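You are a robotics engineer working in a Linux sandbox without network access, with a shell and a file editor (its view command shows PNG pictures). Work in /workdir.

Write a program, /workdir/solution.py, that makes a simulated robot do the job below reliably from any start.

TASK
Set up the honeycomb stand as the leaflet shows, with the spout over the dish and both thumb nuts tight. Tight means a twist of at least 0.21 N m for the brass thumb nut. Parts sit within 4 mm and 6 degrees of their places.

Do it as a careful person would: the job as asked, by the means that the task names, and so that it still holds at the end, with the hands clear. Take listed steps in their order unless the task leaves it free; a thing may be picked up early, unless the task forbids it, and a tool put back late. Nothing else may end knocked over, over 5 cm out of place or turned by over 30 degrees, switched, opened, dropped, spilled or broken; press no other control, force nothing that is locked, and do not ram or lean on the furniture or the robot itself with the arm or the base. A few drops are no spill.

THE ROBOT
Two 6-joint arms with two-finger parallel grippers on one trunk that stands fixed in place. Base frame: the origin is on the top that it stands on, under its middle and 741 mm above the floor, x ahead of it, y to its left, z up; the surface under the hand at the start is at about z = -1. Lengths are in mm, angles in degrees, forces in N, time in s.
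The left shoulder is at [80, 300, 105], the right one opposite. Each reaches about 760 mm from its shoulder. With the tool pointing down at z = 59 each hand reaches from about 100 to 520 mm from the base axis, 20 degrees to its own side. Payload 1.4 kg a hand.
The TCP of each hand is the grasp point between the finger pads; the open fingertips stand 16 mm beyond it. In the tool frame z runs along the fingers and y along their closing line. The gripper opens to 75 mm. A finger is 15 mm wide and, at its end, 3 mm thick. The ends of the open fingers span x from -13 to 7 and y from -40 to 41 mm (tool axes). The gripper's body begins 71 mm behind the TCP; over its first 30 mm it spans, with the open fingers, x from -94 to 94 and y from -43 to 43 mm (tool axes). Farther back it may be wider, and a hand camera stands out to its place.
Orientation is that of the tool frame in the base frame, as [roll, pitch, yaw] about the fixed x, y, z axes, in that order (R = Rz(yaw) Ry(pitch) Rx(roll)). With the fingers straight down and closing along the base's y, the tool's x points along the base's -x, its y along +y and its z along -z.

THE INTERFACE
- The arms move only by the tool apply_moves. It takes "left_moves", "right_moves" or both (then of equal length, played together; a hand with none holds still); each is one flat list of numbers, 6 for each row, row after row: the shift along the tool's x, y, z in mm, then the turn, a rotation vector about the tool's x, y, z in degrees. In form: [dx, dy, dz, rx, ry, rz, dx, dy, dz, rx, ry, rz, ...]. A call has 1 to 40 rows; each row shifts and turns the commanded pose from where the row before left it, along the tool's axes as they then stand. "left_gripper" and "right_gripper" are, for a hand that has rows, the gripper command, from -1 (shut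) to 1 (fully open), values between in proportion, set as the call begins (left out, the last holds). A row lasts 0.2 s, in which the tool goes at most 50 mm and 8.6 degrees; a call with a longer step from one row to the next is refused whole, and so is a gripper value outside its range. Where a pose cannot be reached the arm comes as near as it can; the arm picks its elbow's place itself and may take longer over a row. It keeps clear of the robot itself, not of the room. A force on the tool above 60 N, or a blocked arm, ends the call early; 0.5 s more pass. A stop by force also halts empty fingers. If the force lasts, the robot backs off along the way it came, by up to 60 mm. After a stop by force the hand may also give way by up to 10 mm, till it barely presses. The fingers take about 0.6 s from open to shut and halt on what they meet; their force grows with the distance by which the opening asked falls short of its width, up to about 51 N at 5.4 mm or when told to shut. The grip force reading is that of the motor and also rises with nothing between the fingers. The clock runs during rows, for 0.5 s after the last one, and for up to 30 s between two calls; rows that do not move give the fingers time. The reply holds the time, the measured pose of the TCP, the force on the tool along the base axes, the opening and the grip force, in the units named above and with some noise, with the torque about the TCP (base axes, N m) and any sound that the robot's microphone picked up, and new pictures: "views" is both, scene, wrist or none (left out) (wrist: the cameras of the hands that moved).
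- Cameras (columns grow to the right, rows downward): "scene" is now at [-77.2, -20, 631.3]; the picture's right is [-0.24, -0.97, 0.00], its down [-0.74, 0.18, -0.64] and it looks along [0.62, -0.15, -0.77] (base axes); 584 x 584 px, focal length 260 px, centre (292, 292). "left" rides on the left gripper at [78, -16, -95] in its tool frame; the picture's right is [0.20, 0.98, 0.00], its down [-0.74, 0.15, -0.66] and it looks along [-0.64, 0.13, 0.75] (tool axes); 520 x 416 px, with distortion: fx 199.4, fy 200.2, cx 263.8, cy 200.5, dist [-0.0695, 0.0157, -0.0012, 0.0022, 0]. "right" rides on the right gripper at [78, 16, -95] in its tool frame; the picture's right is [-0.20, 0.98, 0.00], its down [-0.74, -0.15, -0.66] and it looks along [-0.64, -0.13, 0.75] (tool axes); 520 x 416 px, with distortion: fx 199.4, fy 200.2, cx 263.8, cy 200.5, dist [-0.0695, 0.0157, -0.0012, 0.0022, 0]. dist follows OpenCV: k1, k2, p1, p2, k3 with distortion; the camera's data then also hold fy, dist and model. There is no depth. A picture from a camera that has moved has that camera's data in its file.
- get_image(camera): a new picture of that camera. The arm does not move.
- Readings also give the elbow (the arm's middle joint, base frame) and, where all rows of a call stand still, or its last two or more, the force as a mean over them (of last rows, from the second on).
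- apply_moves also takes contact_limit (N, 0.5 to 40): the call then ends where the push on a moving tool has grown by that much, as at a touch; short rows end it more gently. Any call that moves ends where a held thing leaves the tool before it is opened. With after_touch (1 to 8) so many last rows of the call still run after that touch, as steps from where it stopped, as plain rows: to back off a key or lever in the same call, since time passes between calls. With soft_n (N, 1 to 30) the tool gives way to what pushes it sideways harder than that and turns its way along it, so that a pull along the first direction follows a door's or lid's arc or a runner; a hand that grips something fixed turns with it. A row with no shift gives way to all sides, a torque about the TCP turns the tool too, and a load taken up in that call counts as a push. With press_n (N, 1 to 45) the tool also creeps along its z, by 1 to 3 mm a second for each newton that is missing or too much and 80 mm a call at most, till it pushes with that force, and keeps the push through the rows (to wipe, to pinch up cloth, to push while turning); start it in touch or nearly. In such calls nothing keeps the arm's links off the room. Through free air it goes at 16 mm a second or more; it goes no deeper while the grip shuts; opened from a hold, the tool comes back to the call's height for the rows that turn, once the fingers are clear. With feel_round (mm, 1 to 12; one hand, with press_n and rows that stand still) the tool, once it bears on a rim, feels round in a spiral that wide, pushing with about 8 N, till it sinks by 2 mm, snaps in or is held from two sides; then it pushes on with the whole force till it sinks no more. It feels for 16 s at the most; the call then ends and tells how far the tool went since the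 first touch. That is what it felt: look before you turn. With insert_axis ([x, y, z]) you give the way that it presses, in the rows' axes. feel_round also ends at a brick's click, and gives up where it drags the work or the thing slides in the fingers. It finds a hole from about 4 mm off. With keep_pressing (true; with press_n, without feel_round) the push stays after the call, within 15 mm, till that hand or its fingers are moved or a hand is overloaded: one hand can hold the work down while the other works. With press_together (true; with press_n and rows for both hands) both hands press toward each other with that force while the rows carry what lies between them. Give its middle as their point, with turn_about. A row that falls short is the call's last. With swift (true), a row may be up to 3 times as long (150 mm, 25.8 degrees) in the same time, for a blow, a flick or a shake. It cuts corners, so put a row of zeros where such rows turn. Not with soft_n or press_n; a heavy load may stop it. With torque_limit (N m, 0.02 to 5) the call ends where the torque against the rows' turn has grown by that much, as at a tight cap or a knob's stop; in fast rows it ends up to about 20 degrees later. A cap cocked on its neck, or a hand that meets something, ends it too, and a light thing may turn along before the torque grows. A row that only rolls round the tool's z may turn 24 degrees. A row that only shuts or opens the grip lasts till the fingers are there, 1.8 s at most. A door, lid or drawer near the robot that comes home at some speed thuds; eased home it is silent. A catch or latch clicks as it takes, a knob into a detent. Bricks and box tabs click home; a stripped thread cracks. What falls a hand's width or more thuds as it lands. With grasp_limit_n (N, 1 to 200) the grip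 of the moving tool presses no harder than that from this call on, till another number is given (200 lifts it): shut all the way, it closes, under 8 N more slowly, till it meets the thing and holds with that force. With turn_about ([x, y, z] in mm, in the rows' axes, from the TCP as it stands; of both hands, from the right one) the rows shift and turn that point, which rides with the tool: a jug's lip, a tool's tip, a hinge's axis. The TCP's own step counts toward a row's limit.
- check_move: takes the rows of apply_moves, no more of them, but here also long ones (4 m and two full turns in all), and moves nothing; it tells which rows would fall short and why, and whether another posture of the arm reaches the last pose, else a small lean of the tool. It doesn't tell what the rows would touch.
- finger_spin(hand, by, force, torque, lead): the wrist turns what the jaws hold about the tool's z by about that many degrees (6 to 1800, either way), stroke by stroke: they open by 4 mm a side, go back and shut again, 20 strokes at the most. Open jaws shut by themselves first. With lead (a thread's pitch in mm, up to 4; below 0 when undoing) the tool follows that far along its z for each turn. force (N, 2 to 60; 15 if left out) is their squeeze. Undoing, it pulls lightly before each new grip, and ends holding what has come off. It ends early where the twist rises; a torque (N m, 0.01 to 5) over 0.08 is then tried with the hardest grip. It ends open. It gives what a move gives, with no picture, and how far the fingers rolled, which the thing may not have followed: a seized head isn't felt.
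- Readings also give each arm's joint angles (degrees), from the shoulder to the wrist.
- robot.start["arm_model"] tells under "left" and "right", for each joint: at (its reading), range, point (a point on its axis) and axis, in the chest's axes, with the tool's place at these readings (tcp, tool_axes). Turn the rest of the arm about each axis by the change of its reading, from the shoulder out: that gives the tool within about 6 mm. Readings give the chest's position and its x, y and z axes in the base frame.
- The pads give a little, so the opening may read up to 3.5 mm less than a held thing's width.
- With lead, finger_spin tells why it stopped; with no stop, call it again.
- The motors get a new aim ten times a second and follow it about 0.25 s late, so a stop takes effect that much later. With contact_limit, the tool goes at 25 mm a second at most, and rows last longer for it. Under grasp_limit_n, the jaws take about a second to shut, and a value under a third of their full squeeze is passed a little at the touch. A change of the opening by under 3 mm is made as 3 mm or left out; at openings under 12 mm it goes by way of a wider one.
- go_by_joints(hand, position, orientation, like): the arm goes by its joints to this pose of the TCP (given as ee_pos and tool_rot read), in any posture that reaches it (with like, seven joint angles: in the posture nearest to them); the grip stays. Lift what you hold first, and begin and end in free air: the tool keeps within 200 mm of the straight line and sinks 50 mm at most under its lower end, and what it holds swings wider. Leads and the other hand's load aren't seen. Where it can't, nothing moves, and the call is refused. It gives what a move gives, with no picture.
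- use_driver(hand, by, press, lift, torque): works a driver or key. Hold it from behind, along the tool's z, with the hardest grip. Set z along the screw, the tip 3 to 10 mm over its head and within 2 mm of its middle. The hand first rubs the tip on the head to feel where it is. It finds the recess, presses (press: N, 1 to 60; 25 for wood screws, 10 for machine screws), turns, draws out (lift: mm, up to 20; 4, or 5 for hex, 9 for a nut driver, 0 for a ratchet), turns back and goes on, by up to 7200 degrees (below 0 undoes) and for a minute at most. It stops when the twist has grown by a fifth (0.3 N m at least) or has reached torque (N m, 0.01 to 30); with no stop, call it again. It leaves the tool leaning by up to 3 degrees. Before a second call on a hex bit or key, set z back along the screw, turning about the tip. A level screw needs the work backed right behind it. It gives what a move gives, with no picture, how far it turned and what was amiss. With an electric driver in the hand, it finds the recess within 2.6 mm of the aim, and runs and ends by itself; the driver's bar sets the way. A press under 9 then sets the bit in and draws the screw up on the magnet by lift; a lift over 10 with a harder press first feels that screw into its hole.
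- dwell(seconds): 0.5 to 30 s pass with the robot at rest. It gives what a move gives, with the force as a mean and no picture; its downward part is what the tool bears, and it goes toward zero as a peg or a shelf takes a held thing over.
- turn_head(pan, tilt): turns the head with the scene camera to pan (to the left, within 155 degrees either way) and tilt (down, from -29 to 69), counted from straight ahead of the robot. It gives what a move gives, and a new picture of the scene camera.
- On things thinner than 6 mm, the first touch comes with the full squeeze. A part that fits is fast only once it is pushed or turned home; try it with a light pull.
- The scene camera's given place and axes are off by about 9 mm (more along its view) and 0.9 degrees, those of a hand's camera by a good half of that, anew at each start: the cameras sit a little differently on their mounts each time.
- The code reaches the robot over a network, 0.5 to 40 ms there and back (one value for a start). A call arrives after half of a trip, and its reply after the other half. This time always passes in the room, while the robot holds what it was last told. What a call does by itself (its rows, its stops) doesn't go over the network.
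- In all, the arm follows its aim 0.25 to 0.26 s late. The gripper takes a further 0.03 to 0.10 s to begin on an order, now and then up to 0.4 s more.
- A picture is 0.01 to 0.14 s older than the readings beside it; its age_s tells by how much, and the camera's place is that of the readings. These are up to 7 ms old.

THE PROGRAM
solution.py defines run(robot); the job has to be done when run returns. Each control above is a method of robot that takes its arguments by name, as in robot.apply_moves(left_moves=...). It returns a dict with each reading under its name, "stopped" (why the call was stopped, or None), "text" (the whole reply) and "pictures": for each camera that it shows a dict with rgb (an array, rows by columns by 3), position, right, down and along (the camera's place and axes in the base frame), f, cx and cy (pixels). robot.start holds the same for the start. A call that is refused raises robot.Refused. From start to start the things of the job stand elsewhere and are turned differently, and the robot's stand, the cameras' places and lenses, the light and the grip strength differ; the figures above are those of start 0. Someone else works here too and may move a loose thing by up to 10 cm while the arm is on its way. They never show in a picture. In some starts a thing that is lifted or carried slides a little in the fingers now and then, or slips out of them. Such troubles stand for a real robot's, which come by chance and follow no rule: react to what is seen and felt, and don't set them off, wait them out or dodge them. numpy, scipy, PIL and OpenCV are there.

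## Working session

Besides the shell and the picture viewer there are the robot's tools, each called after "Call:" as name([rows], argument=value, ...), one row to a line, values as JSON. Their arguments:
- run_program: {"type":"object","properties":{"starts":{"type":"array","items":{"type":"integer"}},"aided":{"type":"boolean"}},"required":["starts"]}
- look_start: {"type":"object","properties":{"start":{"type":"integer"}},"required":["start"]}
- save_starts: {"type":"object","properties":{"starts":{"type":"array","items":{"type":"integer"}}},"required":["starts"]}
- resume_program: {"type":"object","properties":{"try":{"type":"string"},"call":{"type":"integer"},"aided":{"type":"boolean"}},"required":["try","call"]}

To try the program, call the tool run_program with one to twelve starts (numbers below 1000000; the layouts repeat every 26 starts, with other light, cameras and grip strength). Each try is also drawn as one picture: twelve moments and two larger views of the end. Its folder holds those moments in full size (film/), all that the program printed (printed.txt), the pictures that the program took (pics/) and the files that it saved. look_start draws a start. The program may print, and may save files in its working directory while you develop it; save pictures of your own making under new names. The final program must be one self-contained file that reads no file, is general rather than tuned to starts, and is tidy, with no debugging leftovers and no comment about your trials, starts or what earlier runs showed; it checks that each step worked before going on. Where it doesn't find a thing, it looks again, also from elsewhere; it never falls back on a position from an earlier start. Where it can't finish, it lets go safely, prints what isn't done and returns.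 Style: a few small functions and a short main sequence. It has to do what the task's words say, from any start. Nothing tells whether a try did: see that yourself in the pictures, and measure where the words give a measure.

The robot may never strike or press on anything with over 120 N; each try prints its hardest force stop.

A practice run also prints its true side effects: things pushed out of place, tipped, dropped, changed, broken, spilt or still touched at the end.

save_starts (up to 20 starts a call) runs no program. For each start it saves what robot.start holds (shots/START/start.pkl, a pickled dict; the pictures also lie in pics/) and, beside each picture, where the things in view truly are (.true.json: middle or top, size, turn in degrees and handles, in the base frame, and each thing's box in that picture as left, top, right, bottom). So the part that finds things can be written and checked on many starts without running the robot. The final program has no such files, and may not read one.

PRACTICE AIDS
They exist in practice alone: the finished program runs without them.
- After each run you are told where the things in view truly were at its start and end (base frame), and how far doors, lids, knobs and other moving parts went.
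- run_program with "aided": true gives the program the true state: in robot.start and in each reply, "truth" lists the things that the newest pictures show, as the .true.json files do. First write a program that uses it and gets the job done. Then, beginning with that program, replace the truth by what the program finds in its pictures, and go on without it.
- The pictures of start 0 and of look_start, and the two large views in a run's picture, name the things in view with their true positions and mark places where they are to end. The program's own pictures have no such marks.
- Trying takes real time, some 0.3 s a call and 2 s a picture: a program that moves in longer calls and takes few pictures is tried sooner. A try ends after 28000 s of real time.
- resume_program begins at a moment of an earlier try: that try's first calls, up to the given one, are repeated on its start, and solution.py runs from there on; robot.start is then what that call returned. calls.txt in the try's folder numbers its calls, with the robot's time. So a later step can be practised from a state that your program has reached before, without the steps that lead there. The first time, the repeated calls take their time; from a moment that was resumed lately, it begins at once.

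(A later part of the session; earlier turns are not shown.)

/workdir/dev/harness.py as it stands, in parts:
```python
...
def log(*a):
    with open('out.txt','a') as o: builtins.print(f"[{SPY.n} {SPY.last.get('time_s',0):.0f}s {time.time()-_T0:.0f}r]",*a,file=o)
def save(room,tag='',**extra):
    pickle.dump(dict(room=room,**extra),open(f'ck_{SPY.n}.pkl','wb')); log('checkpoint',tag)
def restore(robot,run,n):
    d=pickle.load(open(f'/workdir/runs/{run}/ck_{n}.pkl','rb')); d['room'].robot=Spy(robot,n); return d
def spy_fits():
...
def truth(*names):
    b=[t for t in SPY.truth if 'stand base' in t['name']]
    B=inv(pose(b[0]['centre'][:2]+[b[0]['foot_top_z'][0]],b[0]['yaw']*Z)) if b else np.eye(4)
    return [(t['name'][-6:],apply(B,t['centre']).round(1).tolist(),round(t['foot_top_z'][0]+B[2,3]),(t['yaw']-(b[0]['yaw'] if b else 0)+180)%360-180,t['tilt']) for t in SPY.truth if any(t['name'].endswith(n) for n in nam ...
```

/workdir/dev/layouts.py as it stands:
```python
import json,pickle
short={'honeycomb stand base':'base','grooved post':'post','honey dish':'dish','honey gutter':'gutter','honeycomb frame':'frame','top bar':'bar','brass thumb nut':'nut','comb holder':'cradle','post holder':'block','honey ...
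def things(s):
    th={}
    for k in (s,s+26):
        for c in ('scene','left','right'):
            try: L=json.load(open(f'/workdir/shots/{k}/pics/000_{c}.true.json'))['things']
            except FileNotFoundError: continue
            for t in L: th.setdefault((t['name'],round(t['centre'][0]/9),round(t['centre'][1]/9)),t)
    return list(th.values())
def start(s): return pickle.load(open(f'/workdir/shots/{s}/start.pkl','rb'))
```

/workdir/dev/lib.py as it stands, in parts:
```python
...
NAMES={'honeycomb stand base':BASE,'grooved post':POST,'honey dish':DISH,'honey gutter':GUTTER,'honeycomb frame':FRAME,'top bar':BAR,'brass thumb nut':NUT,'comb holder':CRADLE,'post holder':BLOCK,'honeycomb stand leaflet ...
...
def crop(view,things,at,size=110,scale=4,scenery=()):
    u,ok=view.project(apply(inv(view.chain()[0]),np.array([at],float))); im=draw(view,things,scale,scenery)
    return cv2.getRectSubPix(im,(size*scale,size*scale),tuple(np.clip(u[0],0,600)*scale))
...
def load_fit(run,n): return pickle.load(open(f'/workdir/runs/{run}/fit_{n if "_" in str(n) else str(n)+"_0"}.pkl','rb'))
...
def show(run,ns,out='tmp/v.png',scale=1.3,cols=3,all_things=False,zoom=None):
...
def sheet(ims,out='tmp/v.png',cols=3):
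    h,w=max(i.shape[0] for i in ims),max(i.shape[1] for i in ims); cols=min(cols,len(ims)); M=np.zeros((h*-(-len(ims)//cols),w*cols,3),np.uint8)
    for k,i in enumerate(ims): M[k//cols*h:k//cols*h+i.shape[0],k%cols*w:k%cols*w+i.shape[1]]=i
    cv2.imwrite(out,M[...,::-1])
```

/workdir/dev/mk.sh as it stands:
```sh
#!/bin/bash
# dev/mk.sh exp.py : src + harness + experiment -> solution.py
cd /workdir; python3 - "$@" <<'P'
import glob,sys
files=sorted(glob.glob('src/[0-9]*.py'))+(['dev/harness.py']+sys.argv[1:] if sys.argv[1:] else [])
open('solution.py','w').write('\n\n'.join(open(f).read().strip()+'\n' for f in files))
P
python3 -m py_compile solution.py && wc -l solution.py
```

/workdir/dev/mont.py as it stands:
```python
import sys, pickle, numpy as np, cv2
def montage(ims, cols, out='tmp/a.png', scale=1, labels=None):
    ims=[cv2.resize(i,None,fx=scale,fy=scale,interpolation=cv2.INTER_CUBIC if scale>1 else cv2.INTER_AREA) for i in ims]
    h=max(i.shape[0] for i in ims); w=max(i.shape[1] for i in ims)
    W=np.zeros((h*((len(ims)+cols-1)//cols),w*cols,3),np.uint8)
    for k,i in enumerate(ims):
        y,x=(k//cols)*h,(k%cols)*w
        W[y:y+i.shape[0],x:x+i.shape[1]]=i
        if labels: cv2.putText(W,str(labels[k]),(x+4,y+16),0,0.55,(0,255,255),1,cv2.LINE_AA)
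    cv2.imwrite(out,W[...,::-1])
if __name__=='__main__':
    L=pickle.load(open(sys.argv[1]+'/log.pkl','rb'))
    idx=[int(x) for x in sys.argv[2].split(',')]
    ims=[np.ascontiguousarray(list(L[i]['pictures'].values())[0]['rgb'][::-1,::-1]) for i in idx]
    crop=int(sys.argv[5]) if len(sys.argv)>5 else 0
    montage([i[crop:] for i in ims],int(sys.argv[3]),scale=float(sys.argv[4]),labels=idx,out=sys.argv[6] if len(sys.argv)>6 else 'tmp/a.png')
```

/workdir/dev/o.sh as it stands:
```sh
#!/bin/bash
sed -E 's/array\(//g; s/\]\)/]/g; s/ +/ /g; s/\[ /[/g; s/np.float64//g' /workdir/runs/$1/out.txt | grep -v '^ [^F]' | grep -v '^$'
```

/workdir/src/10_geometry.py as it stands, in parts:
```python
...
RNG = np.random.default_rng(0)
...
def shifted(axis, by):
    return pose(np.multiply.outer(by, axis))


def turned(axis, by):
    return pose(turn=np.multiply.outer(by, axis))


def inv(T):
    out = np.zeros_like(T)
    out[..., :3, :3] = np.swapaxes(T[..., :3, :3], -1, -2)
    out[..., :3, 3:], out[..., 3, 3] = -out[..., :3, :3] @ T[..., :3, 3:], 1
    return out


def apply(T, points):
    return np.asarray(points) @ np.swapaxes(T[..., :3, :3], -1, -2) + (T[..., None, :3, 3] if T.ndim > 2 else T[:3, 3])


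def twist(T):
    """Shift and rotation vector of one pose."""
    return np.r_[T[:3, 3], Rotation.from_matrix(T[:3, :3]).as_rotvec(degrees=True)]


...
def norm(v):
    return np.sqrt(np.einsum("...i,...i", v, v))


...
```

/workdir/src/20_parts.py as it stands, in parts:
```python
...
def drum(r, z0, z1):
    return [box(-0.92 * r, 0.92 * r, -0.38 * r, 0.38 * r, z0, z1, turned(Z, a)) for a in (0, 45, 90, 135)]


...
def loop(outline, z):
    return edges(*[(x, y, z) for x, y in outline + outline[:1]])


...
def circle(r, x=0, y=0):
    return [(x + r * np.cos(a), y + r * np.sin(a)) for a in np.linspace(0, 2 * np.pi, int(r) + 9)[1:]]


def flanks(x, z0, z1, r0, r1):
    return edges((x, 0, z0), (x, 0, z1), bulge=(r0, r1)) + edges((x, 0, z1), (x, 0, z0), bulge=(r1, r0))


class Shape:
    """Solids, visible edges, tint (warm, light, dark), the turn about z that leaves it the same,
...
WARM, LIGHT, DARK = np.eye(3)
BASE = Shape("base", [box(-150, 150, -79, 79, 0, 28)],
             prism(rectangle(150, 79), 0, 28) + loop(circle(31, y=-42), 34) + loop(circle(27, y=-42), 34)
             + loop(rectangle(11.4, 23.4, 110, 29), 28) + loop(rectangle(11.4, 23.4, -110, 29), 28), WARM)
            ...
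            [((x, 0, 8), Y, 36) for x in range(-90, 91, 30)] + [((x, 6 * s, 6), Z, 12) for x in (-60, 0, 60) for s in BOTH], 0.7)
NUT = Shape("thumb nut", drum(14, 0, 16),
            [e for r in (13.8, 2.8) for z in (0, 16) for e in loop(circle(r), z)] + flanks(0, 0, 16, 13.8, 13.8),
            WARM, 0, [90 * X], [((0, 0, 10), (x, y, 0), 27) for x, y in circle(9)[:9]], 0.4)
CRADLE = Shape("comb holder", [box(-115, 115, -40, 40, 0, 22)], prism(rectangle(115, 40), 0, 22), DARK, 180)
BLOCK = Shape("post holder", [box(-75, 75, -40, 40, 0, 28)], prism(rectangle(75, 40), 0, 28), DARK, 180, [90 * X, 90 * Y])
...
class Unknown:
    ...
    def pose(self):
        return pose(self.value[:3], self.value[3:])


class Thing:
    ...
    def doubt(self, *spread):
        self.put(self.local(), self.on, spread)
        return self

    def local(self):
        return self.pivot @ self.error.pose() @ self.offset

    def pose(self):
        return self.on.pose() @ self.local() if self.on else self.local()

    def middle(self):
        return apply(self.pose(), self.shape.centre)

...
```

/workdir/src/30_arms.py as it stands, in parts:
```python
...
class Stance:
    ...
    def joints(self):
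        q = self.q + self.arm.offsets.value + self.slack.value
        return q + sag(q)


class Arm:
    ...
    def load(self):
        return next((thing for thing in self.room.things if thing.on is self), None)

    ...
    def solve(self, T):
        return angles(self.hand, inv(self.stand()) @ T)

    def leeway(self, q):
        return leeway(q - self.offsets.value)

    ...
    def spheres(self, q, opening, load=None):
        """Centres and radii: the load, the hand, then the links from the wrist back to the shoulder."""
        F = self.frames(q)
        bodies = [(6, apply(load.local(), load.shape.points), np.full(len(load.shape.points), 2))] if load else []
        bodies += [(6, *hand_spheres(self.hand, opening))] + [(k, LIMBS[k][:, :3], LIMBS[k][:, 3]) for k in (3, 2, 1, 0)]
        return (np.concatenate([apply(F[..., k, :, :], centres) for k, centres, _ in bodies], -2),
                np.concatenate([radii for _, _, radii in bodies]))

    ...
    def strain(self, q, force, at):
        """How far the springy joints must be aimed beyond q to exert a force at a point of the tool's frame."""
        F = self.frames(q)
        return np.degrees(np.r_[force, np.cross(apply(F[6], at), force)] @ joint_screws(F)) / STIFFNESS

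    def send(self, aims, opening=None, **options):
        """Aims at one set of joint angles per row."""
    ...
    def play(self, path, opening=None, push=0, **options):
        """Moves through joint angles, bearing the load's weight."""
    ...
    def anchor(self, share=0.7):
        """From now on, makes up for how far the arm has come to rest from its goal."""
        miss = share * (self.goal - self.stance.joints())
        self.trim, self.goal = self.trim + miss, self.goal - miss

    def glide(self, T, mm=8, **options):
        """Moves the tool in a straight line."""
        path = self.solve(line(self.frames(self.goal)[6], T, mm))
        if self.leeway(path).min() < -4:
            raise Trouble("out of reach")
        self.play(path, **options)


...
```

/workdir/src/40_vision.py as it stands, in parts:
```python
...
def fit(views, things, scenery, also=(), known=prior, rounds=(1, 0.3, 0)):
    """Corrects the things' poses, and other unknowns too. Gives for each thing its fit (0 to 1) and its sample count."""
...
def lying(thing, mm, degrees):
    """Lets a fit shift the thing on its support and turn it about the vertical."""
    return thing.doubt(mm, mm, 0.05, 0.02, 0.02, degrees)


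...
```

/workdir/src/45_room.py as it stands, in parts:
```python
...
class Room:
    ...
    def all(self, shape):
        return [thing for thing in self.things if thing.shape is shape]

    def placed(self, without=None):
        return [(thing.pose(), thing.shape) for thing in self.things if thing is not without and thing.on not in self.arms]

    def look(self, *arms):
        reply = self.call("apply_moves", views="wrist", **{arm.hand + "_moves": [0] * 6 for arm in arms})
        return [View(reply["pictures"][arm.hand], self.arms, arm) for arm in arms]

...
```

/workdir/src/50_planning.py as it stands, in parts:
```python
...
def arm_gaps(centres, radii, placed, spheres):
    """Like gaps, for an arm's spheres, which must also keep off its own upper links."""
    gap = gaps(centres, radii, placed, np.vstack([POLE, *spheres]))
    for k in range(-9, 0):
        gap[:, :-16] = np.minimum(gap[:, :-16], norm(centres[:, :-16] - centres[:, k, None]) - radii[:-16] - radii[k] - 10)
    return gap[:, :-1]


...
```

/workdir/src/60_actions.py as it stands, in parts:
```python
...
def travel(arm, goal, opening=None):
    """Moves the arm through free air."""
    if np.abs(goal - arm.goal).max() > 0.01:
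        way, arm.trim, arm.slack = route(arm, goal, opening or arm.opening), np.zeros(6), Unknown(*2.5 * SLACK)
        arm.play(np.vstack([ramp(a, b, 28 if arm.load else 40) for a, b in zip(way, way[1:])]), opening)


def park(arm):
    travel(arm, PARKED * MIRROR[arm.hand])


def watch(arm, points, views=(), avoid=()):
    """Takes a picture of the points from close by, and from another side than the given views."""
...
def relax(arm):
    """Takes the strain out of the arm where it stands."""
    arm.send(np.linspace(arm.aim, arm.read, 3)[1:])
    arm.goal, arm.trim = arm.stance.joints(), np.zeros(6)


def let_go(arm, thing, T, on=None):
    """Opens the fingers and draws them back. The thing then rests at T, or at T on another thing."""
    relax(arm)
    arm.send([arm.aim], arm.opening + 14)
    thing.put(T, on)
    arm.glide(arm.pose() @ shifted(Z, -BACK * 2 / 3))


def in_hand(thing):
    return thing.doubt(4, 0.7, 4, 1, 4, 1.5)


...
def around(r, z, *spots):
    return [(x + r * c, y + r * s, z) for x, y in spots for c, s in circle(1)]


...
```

View /workdir/start0/pics/000_scene.png

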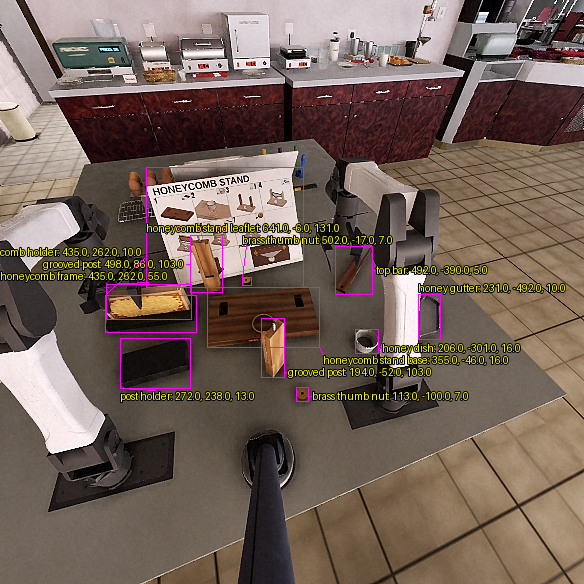

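```bash
cd /workdir && dev/o.sh 016_start5 | cut -c1-260 | head -70; cat runs/016_start5/printed.txt | tail -20
```

```text
[225 560s 30r] fit [-1.39 -1.37 11.12] [([-0.7, 27.9, 205.0], 199, 0.0, 0), ([113.0, 27.3, 236.0], 228, -176.0, 1)] [-0.1, 0.1, -0.6] [0.01, 0.04, 0.04] 26.9
[230 565s 36r] OFF (0, 3.5, 0) [-0.41 3.77 2.03] [([-0.7, 27.9, 205.0], 199, 0.0, 0), ([115.1, 31.9, 227.0], 219, -175.0, 1)] [0.7, 0.7, -1.6] [-0.01, -0.01, 0.02] 26.9
[231 566s 37r] touch [-0.41 3.75 0.52] [([-0.7, 27.9, 205.0], 199, 0.0, 0), ([114.2, 32.1, 226.0], 218, -175.0, 1)] [0.5, -0.2, 0.7] [-0.02, 0.02, 0.02] 26.9
[232 567s 39r] press [-0.81 3.96 0.11] [([-0.7, 27.9, 205.0], 199, 0.0, 0), ([114.2, 32.1, 226.0], 218, -175.0, 1)] [0.1, -0.6, 4.4] [-0.01, 0.02, -0.02] 26.9
[233 569s 43r] turn [-0.43 1.9 -1. ] [([-0.3, 29.8, 205.0], 199, 0.0, 0), ([113.5, 29.2, 225.0], 217, 155.0, 0)] [-1.1, -2.1, 0.6] [0.08, 0.0, 0.06] 26.9
[234 569s 45r] fit [-1.17 0.06 0.11] [([-0.3, 29.8, 205.0], 199, 0.0, 0), ([114.5, 29.0, 225.0], 217, 155.0, 0)] [-1.3, -0.8, 2.4] [0.08, 0.03, 0.04] 26.9
[235 571s 48r] pull [1.47 2.16 1.42] [([1.9, 30.4, 205.0], 199, 1.0, 1), ([116.9, 30.5, 225.0], 217, 155.0, 1)] [-0.9, -1.9, -6.3] [0.01, -0.22, 0.04] 26.9
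[236 574s 52r] back [-0.05 6.5 10.1 ] [([0.7, 29.6, 205.0], 199, 0.0, 0), ([114.8, 35.1, 234.0], 225, -180.0, 2)] [-0.4, -1.0, -1.1] [-0.04, 0.0, -0.03] 25.2
[241 578s 59r] OFF (0, 2.5, 0) [-1.52 1.63 1.01] [([-1.3, 30.1, 205.0], 199, 0.0, 0), ([111.5, 29.7, 225.0], 217, 171.0, 1)] [0.0, -0.6, 0.2] [-0.02, 0.16, 0.0] 25.2
[242 579s 60r] touch [-1.71 1.2 1.21] [([-1.5, 29.1, 205.0], 199, 0.0, 0), ([111.5, 29.7, 225.0], 217, 171.0, 1)] [1.3, -0.8, 5.2] [-0.07, 0.42, -0.04] 25.2
[243 580s 62r] press [-2.17 1.38 0.7 ] [([-1.5, 29.1, 205.0], 199, 0.0, 0), ([111.5, 29.7, 225.0], 217, 171.0, 1)] [0.3, -0.7, 6.4] [0.01, 0.33, 0.02] 25.2
[244 582s 66r] turn [-1.85 0.68 0.37] [([-2.2, 30.3, 205.0], 199, 1.0, 0), ([110.8, 30.9, 225.0], 217, 141.0, 1)] [-0.9, -0.9, 3.5] [0.07, 0.19, 0.06] 25.2
[245 583s 68r] fit [-0.63 0.77 -1.05] [([-2.2, 30.3, 205.0], 199, 1.0, 0), ([110.8, 30.9, 225.0], 217, 141.0, 1)] [-1.0, -1.2, 4.5] [0.07, 0.14, 0.04] 25.2
[246 585s 72r] pull [4.89 3.55 -0.12] [([1.9, 30.4, 205.0], 199, 1.0, 1), ([117.3, 32.4, 225.0], 217, 141.0, 1)] [-0.4, -0.5, -5.8] [0.02, -0.26, 0.06] 25.2
[247 587s 76r] back [0.02 5.07 9.6 ] [([0.5, 28.6, 205.0], 199, 0.0, 0), ([112.7, 34.5, 235.0], 227, -179.0, 1)] [-1.8, -0.2, -1.3] [0.02, -0.03, -0.02] 25.2
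[252 591s 81r] OFF (0, -1.7, 0) [-0.09 -0.89 1.76] [([0.5, 28.6, 205.0], 199, 0.0, 0), ([111.3, 28.7, 228.0], 219, 171.0, 1)] [-0.8, -0.1, 0.0] [0.01, -0.01, 0.02] 25.2
[253 592s 82r] touch [-0.57 -1.28 0.58] [([1.4, 28.4, 205.0], 199, 0.0, 0), ([111.3, 28.7, 226.0], 218, 171.0, 1)] [2.3, 1.2, 3.7] [-0.03, 0.02, -0.01] 25.2
[254 593s 84r] press [-0.65 -1.56 -0.05] [([0.5, 28.6, 205.0], 199, 0.0, 0), ([111.3, 28.7, 226.0], 218, 171.0, 1)] [-0.5, 0.5, 3.8] [-0.01, 0.02, 0.04] 25.2
[255 595s 88r] turn [-0.62 -1.23 0.08] [([1.4, 28.4, 205.0], 199, 0.0, 0), ([110.6, 29.9, 226.0], 218, 141.0, 0)] [1.8, 1.1, 6.0] [0.0, 0.02, 0.07] 25.2
[256 596s 90r] fit [-3.07 1.87 0.26] [([1.4, 28.4, 205.0], 199, 0.0, 0), ([110.6, 29.9, 226.0], 218, 141.0, 0)] [1.3, -1.3, 4.4] [0.03, 0.01, 0.02] 25.2
[257 598s 92r] pull [0.17 -0.03 8.34] [([0.5, 28.6, 205.0], 199, 0.0, 0), ([113.0, 27.3, 234.0], 225, 141.0, 1)] [2.5, 1.5, 2.9] [-0.03, 0.03, -0.01] 25.2
[258 601s 95r] back [0.54 -0.7 9.07] [([0.5, 28.6, 205.0], 199, 0.0, 0), ([113.6, 25.1, 234.0], 226, -179.0, 1)] [-0.1, -0.9, -0.8] [-0.05, 0.01, -0.01] 25.2
[263 605s 101r] OFF (0, 0, 0) [0.72 0.01 2.15] [([0.5, 28.6, 205.0], 199, 0.0, 0), ([113.8, 26.1, 227.0], 219, 170.0, 0)] [2.4, 0.9, 1.7] [-0.04, 0.05, -0.02] 25.2
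[264 606s 103r] touch [0.02 0.05 0.15] [([1.4, 28.4, 205.0], 199, 0.0, 0), ([112.8, 26.3, 226.0], 218, 170.0, 0)] [-2.7, -1.3, -0.3] [0.05, -0.02, 0.01] 25.2
[265 606s 105r] press [-0.28 0.28 -0.16] [([0.5, 28.6, 205.0], 199, 0.0, 0), ([112.8, 26.3, 226.0], 218, 170.0, 0)] [0.0, -0.7, 5.0] [0.02, 0.01, 0.0] 25.2
[266 609s 109r] turn [-1.11 -0.06 0.28] [([1.4, 28.4, 205.0], 199, 0.0, 0), ([111.8, 26.5, 226.0], 218, 140.0, 0)] [1.9, 0.3, 5.1] [0.04, -0.04, 0.03] 25.2
[267 610s 111r] fit [-2.98 -1.01 1.09] [([1.4, 28.4, 205.0], 199, 0.0, 0), ([111.8, 26.5, 226.0], 218, 140.0, 0)] [-0.8, -1.5, 3.1] [0.0, -0.04, 0.03] 25.2
[273 626s 124r] fit [-2.1 -4.79 2.91] [([1.4, 28.4, 205.0], 199, 0.0, 0), ([112.8, 26.3, 226.0], 217, 140.0, 4)] [-0.3, 0.0, -0.1] [-0.05, 0.02, -0.04] 42.2
[278 642s 155r] TEXT heard: thud
[280 651s 168r] STOP stopped in row 17 (right hand): the held thing left the tool; the commanded pose is now the measured one
[280 651s 168r] TEXT stopped in row 17 (right hand): the held thing left the tool; the commanded pose is now the measured one
[281 652s 168r] stopped 1 [([-0.5, 28.9, 205.0], 199, 0.0, 0)] [-0.4, -0.6, -0.2] [0.02, -0.01, 0.03] 0.0
[286 660s 175r] 15 0.0 0.1 [([0.5, 28.6, 205.0], 199, 0.0, 0)] [0.5, 0.0, 1.4] [-0.02, 0.03, -0.01] 4.6 [13.0]
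[287 661s 177r] 15 1.5 -1.1 [([-0.5, 28.9, 205.0], 199, 0.0, 0)] [0.6, 0.2, 1.2] [-0.02, 0.03, 0.04] 4.6 [13.0]
[288 662s 178r] 15 3.0 -2.5 [([-0.5, 28.9, 205.0], 199, 0.0, 0)] [0.6, 0.0, 2.4] [0.01, -0.01, 0.03] 4.6 [13.0]
[289 663s 179r] 15 4.5 -4.3 [([-0.5, 28.9, 205.0], 199, 0.0, 0)] [0.7, -0.8, 1.0] [0.0, 0.03, 0.05] 4.6 [13.0]
[290 664s 181r] 15 6.0 -5.6 [([-0.5, 28.9, 205.0], 199, 0.0, 0)] [0.0, -0.2, 1.6] [0.03, 0.01, 0.01] 4.6 [13.0]
[291 665s 182r] 15 7.5 -7.3 [([-0.5, 28.9, 205.0], 199, 0.0, 0)] [-0.2, 0.6, 2.9] [0.02, 0.03, 0.02] 4.4 [13.0]
[292 666s 183r] STOP stopped in row 2 (right hand): the held thing left the tool; the commanded pose is now the measured one
[292 666s 183r] TEXT stopped in row 2 (right hand): the held thing left the tool; the commanded pose is now the measured one
[293 666s 184r] Traceback (most recent call last):
 File "solution.py", line 1329, in run
 File "solution.py", line 437, in play
 File "solution.py", line 421, in send
<run_path>.Trouble: stopped in row 2 (right hand): the held thing left the tool; the commanded pose is now the measured one
```

View /workdir/runs/013_start5/film.png

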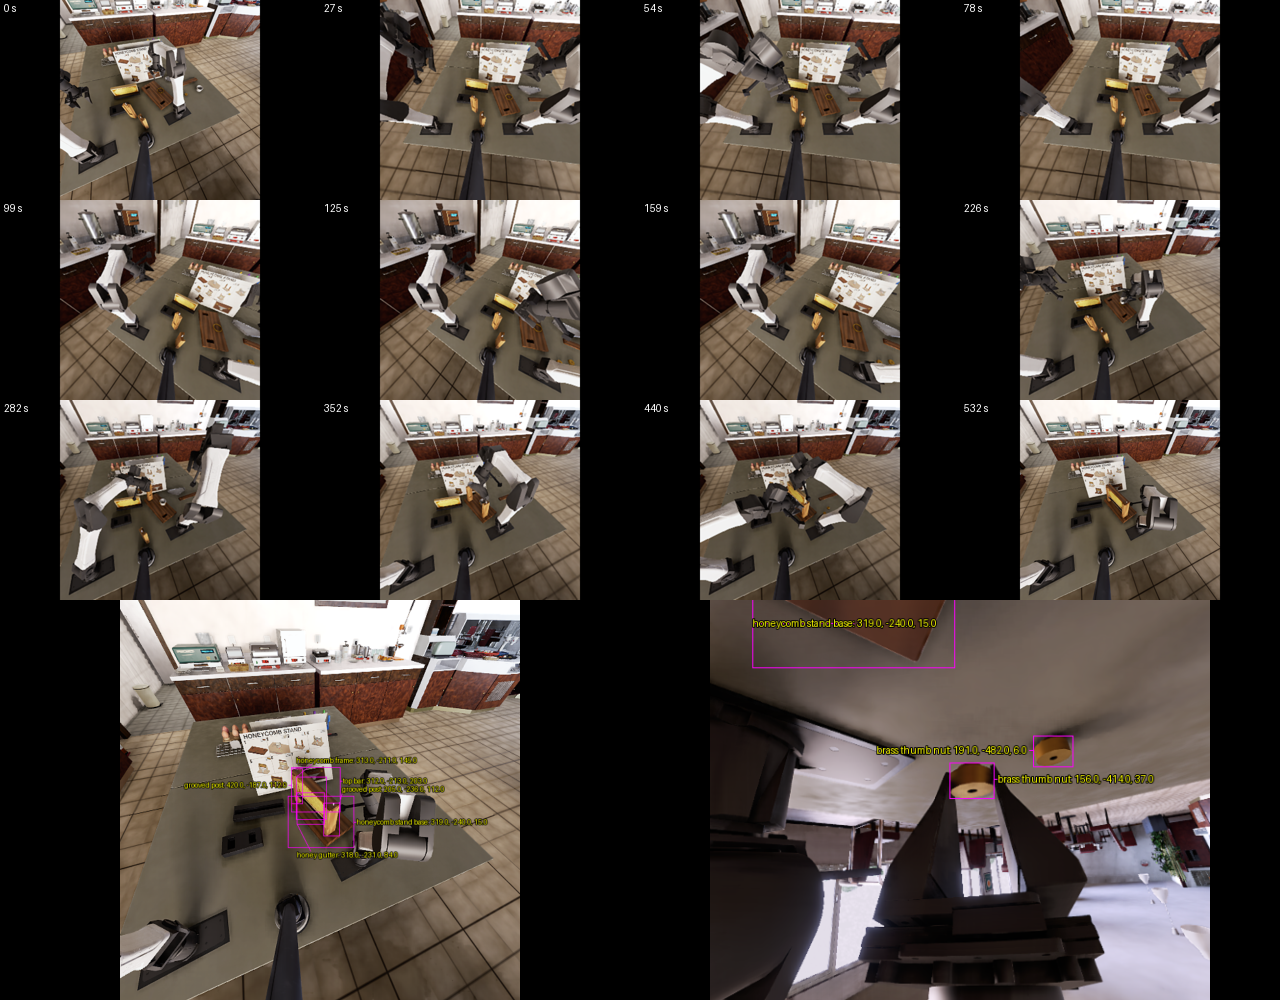

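```bash
cd /workdir && cat > tmp/a.py <<'E'
exec(open('dev/lib.py').read())
show('016_start5',[225,256,267,273],zoom=(lambda r,t:t[0].middle(),90,4),cols=4)
E
python3 tmp/a.py
```

```text
(no output)
```

View /workdir/tmp/v.png

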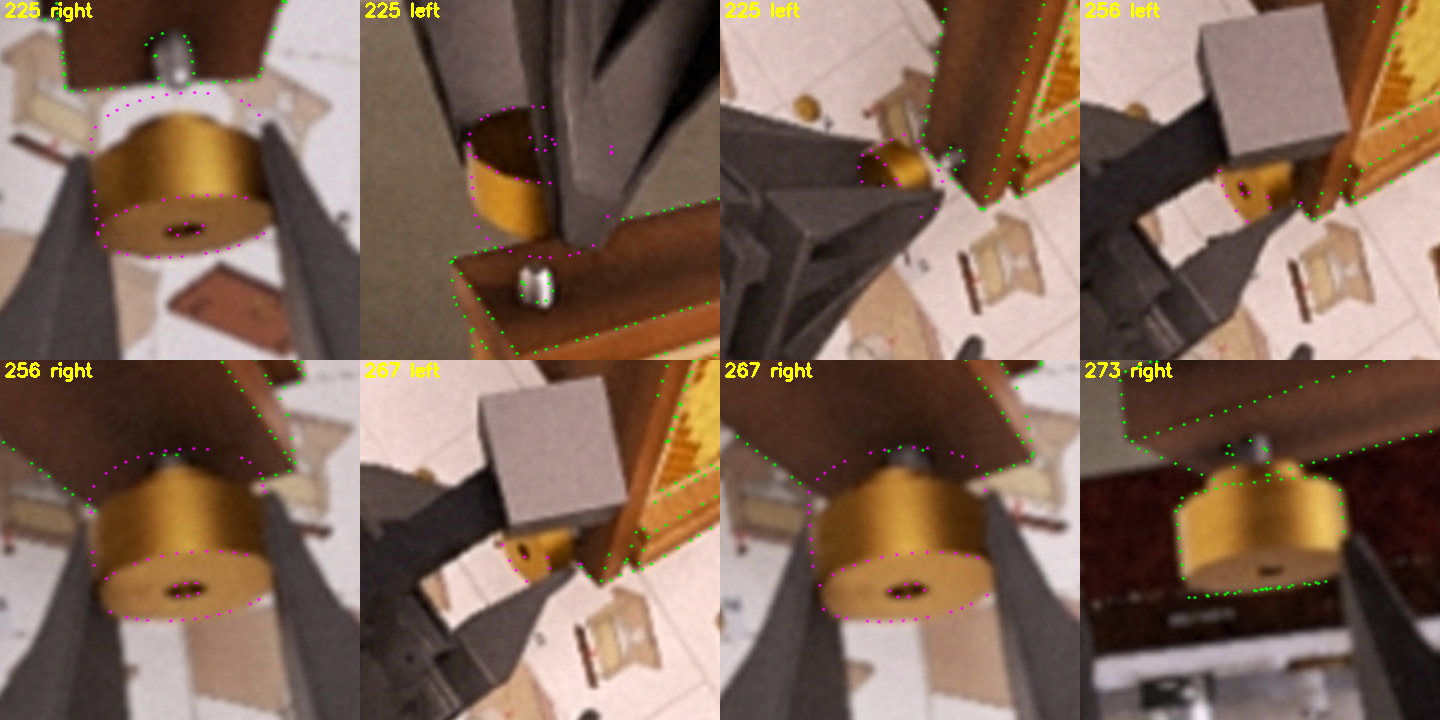

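```bash
cd /workdir && cat > tmp/a.py <<'E'
exec(open('dev/lib.py').read())
import json,collections
c=collections.Counter()
for f in glob.glob('shots/*/pics/*.true.json'):
    d=json.load(open(f)); L=d if isinstance(d,list) else d.get('things',[])
    for t in L: c[t['name'],t.get('tilt')]+=1
print([ (k,v) for k,v in sorted(c.items(),key=str) if k[0] in NAMES])
data=[load_fit('016_start5',n) for n in (225,234,256,267,273)]+[load_fit('013_start5',n) for n in (211,218)]+[load_fit('013_start8',n[4:-4]) for n in os.listdir('runs/013_start8') if n.startswith('fit_29')]
data=[d for d in data if d[2][0].shape is NUT]
def mk(r,a,rc,h=16,rh=2.8):
    return Shape("thumb nut", drum(r+.2,a,h)+drum(rc,0,a),[e for rr,z in ((r,a),(r,h),(rh,h),(rc,0),(rh,0),(rc,a)) for e in loop(circle(rr), z)] + flanks(0, a, h, r, r)+flanks(0,0,a,rc,rc), WARM)
for a in (4,5,6,7):
  for rc in (6,7,8,9):
    sh=mk(13.8,a,rc); out=[]
    for room,views,things,tr,res in data:
        t=things[0]; t.shape=sh; keep=t.error.value.copy()
        out.append(fit(views,[t],room.things)[0][0]); t.error.value[:]=keep
    print(a,rc,np.array(out),np.mean(out).round(3))
E
python3 tmp/a.py
```

```text
[(('brass thumb nut', 0), 270), (('comb holder', 0), 138), (('grooved post', 0), 276), (('honey dish', 0), 132), (('honey gutter', 0), 138), (('honeycomb frame', 0), 138), (('honeycomb stand base', 0), 138), (('honeycomb stand leaflet', 0), 126), (('post holder', 0), 69), (('post holder', 180), 57), (('post holder', 90), 12), (('top bar', 0), 138)]
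4 6 [0.27 0.29 0.29 0.31 0.26 0.41 0.45 0.45 0.46] 0.356
4 7 [0.29 0.3  0.3  0.31 0.26 0.4  0.48 0.37 0.47] 0.353
4 8 [0.3  0.27 0.29 0.3  0.26 0.41 0.47 0.42 0.46] 0.354
4 9 [0.26 0.29 0.28 0.29 0.32 0.39 0.44 0.44 0.46] 0.351
5 6 [0.27 0.32 0.29 0.32 0.27 0.42 0.39 0.37 0.52] 0.352
5 7 [0.29 0.31 0.29 0.3  0.26 0.44 0.45 0.39 0.5 ] 0.36
5 8 [0.31 0.3  0.28 0.3  0.24 0.42 0.47 0.45 0.51] 0.364
5 9 [0.27 0.29 0.26 0.29 0.34 0.4  0.43 0.45 0.5 ] 0.361
6 6 [0.24 0.3  0.24 0.26 0.26 0.35 0.41 0.37 0.4 ] 0.313
6 7 [0.24 0.29 0.28 0.29 0.25 0.34 0.45 0.41 0.42] 0.33
6 8 [0.28 0.27 0.25 0.28 0.26 0.35 0.42 0.41 0.45] 0.33
6 9 [0.23 0.25 0.24 0.24 0.23 0.34 0.39 0.42 0.44] 0.309
7 6 [0.22 0.29 0.25 0.27 0.26 0.35 0.36 0.31 0.38] 0.299
7 7 [0.22 0.27 0.26 0.28 0.25 0.34 0.4  0.36 0.38] 0.307
7 8 [0.25 0.27 0.25 0.25 0.24 0.36 0.39 0.36 0.41] 0.309
7 9 [0.22 0.26 0.24 0.22 0.23 0.35 0.39 0.39 0.42] 0.301
```

```bash
cd /workdir && cat > tmp/a.py <<'E'
exec(open('dev/lib.py').read())
data=[load_fit('016_start5',n) for n in (225,256,273)]+[load_fit('013_start5',n) for n in (211,218)]+[load_fit('013_start8',n[4:-4]) for n in os.listdir('runs/013_start8') if n.startswith('fit_29')]
data=[d for d in data if d[2][0].shape is NUT]
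def mk(r,a,rc,h=16,rh=2.8):
    return Shape("thumb nut", drum(r+.2,a,h)+drum(rc,0,a),[e for rr,z in ((r,a),(r,h),(rh,h),(rc,0),(rh,0),(rc,a)) for e in loop(circle(rr), z)] + flanks(0, a, h, r, r)+flanks(0,0,a,rc,rc), WARM)
sh=mk(14,5,8); ims=[]
for room,views,things,tr,res in data:
    t=things[0]; t.shape=sh; p=t.pose(); print(fit(views,[t],room.things)[0][0],twist(inv(p)@t.pose()))
    ims+=[crop(v,[t],t.middle(),60,6,room.things) for v in views]
sheet(ims[:3]+ims[4:],cols=4)
E
python3 tmp/a.py
```

```text
0.31351508446139603 [-0.17 -0.12 -0.04  0.15 -0.03  0.26]
0.2882085105012772 [-0.18  0.05 -0.07  0.32 -0.04  0.02]
0.3635990879655825 [ 0.64 -0.43 -2.36 -7.82 -9.26  0.03]
0.41729574522569934 [-0.21 -0.02 -0.    0.   -0.   -0.5 ]
0.4895260886679074 [-0.41 -0.66 -0.31  0.26 -0.24  0.02]
0.4731234978961348 [-0.37  0.26  0.14  0.35  0.48 -0.03]
0.5036666407751802 [ 0.04 -0.06 -0.    0.    0.   -0.01]
```

View /workdir/tmp/v.png

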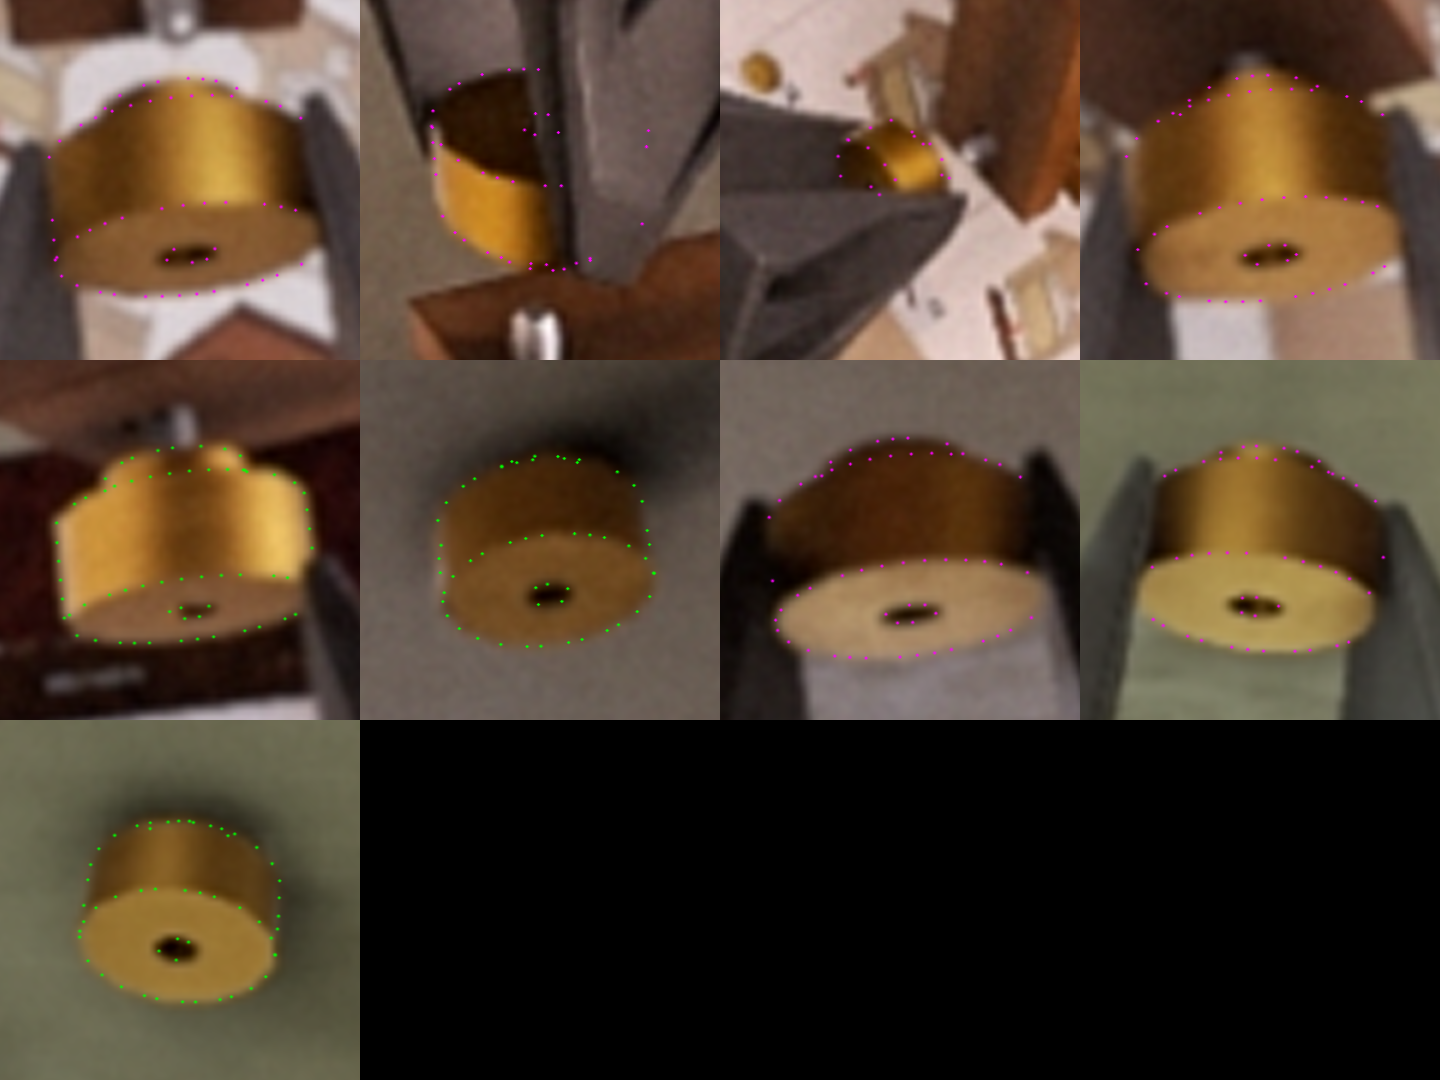

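```bash
cd /workdir && mkdir -p bak && cp -r src bak/src_01 && python3 - <<'E'
p='src/20_parts.py'; s=open(p).read()
a=s.index('NUT = Shape'); b=s.index('CRADLE = ')
s=s[:a]+'''NUT = Shape("thumb nut", drum(14, 5, 16) + drum(8, 0, 5),
            [e for r, z in ((14, 16), (2.6, 16), (14, 5), (8, 0), (2.6, 0)) for e in loop(circle(r), z)]
            + flanks(0, 5, 16, 14, 14) + flanks(0, 0, 5, 8, 8),
            WARM, 0, [90 * X, 180 * X], [((0, 0, 10.5), (x, y, 0), 28) for x, y in circle(9)[:9]], 0.6)
'''+s[b:]
open(p,'w').write(s)
E
cat > tmp/e4.py <<'E'
def strokes(room,at,nut):
    th=np.arange(720,0,-5.); out=[]
    for arm in room.arms:
        for lean in range(-40,76,5):
            T=pose(at)@turned(Z,th)@turned(Y,180-lean)@shifted(Z,-9); q=arm.solve(T); c,r=arm.spheres(q,40)
            wanted=0.04*np.maximum(norm(c-at)-20,0)
            ok=(arm.leeway(q)>2)&((arm_gaps(c,r,room.placed(nut),[])-wanted[:,:-1]).min(1)>0)
            run=max(np.split(np.arange(len(ok)),np.flatnonzero(~ok)),key=len)[1:]
            if len(run): out.append((len(run)*5-5,arm.hand,lean,th[run]))
    return sorted(out,key=lambda o:-o[0])
def run(robot):
    global print; print=log
    d=restore(robot,'013_start5',218); room,g,nut=d['room'],d['g'],d['thing']; spy_fits(); arm=nut.on; base=room.all(BASE)[0]
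    RNG.normal(size=5)
    try:
        rest=[t for t in room.things if t.on is base]; stud=lambda: apply(base.pose(),(114,29,218))
        R0=g.T[:3,:3]
        def want(h,a=0): T=pose(stud()+h*Z,a*Z); T[:3,:3]=T[:3,:3]@R0; return T@inv(nut.local())
        def st(): r=SPY.last; return nut.pose()[:3,3]-stud(),[t[1:] for t in truth('nut','bar') if t[2]>100],r[arm.hand+'_force'],r[arm.hand+'_wrist_torque'],arm.opening
        def refit(views): room.refit(views,in_hand(nut) if nut.on is arm else nut.doubt(2,2,3,3,3,.1),lying(base,3,1),*[t.doubt(.3,.1) for t in rest]); log('fit',*st())
        travel(arm,arm.solve(want(12))); views=room.look(arm)
        for _ in range(2): views+=watch(arm.other,stud()+np.array(around(5,0,(0,0))+around(15,29,(0,0))+around(15,16,(0,0))),views,[np.c_[arm.spheres(arm.solve(want(0,-30)),40)]])
        push=lambda f: arm.strain(arm.goal,np.array(f,float),nut.local()[:3,3])
        for k in range(8):
            refit(views); O=pose((*RNG.normal(size=2)*.6*k**.5,0))
            for h in (5,3,2,2,1): arm.anchor(); arm.glide(O@want(h),3)
            log('OFF',O[:2,3],*st())
            arm.glide(O@want(-2),2,push=push((0,0,-2))); log('touch',*st())
            arm.glide(O@want(-2,-30),2,push=push((0,0,-3))); log('turn',*st()); z=nut.pose()[2,3]
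            arm.glide(O@want(9,-30),2); log('pull',*st())
            if nut.pose()[2,3]-z<4.5: break
            arm.glide(O@want(12,5),2); log('back',*st()); views=room.look(*room.arms)
        let_go(arm,nut,inv(base.pose())@nut.pose(),base); park(arm.other); save(room,'engaged',nut=nut)
        S=strokes(room,stud()+8*Z,nut)
        _,hand,lean,th=S[0]; th=np.linspace(th[0],th[-1],17)
        tool=lambda a,h: pose(stud()+h*Z)@turned(Z,a)@turned(Y,180-lean)@shifted(Z,-9)
        travel(arm,arm.solve(tool(th[0],8)@shifted(Z,-18)),42); refit(room.look(arm)); z=9.5; arm.glide(tool(th[0],z),4)
        for k in range(18):
            z=max(9.5-k*.35,4.5)
            arm.send([arm.aim],0,grasp_limit_n=15)
            try: arm.play(arm.solve(tool(th,z-2)),torque_limit=0.15); log('stroke',k,*st()[1:])
            except Trouble: log('stopped',k,*st()[1:]); break
            arm.send([arm.aim],42); arm.play(arm.solve(tool(th[::-1],z)))
        save(room,'seated',nut=nut)
        for force,total in ((15,15),(200,24)):
            arm.send([arm.aim],42); a=np.abs(arm.solve(tool(th,z))-arm.stance.joints()).sum(1).argmin(); arm.play(arm.solve(tool(np.linspace(th[a],th[5],12),z))); arm.anchor(); arm.glide(tool(th[5],z))
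            arm.send([arm.aim],0,grasp_limit_n=force); y0=arm.pose()
            for a in np.arange(0,total+1,1.5):
                arm.play(arm.solve(tool(np.array([th[5]-a]*2),z-2))); log(force,a,twist(arm.pose()@inv(y0))[5].round(1),*st()[1:],[t['yaw'] for t in SPY.truth if 'base' in t['name']])
        relax(arm); arm.send([arm.aim],42)
    except Exception: log(traceback.format_exc())
E
dev/mk.sh tmp/e4.py
```

```text
1329 solution.py
```

Call:
resume_program(try="013_start5", call=218, aided=true)

```text
start 5: the program ran to its end; ended at 757 s after 107 calls; force stops 0; side effects: none; picture: runs/017_start5/film.png
truly, at the start (base frame, mm): honeycomb stand base middle [319.0, -240.0, 15.0], turned 13.0 degrees; grooved post middle [92.0, -31.0, 103.0], turned -72.0 degrees; grooved post middle [206.0, 24.0, 103.0], turned 140.0 degrees; honey dish middle [187.0, -638.0, 15.0], turned -50.0 degrees; honey gutter middle [422.0, -507.0, 9.0], turned -100.0 degrees; honeycomb frame middle [454.0, 8.0, 54.0], turned -102.0 degrees; top bar middle [318.0, -594.0, 4.0], turned -91.0 degrees; brass thumb nut middle [191.0, -482.0, 6.0], turned 127.0 degrees; post holder middle [316.0, 104.0, 12.0], turned -96.0 degrees; honeycomb stand leaflet middle [630.0, -222.0, 131.0], turned -96.0 degrees; comb holder middle [454.0, 8.0, 9.0], turned -102.0 degrees
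truly, at the end (base frame, mm): honeycomb stand base middle [319.0, -240.0, 15.0], turned 13.0 degrees; grooved post middle [205.0, -236.0, 112.0], turned 13.0 degrees; grooved post middle [420.0, -187.0, 112.0], turned -168.0 degrees; honey gutter middle [318.0, -232.0, 84.0], turned 12.0 degrees; honeycomb frame middle [312.0, -211.0, 145.0], turned -167.0 degrees; top bar middle [312.0, -212.0, 203.0], turned 13.0 degrees; brass thumb nut middle [424.0, -186.0, 219.0], turned 82.0 degrees; honeycomb stand leaflet middle [630.0, -222.0, 131.0], turned -96.0 degrees; comb holder middle [454.0, 8.0, 9.0], turned -102.0 degrees; post holder middle [316.0, 104.0, 12.0], turned -96.0 degrees
```

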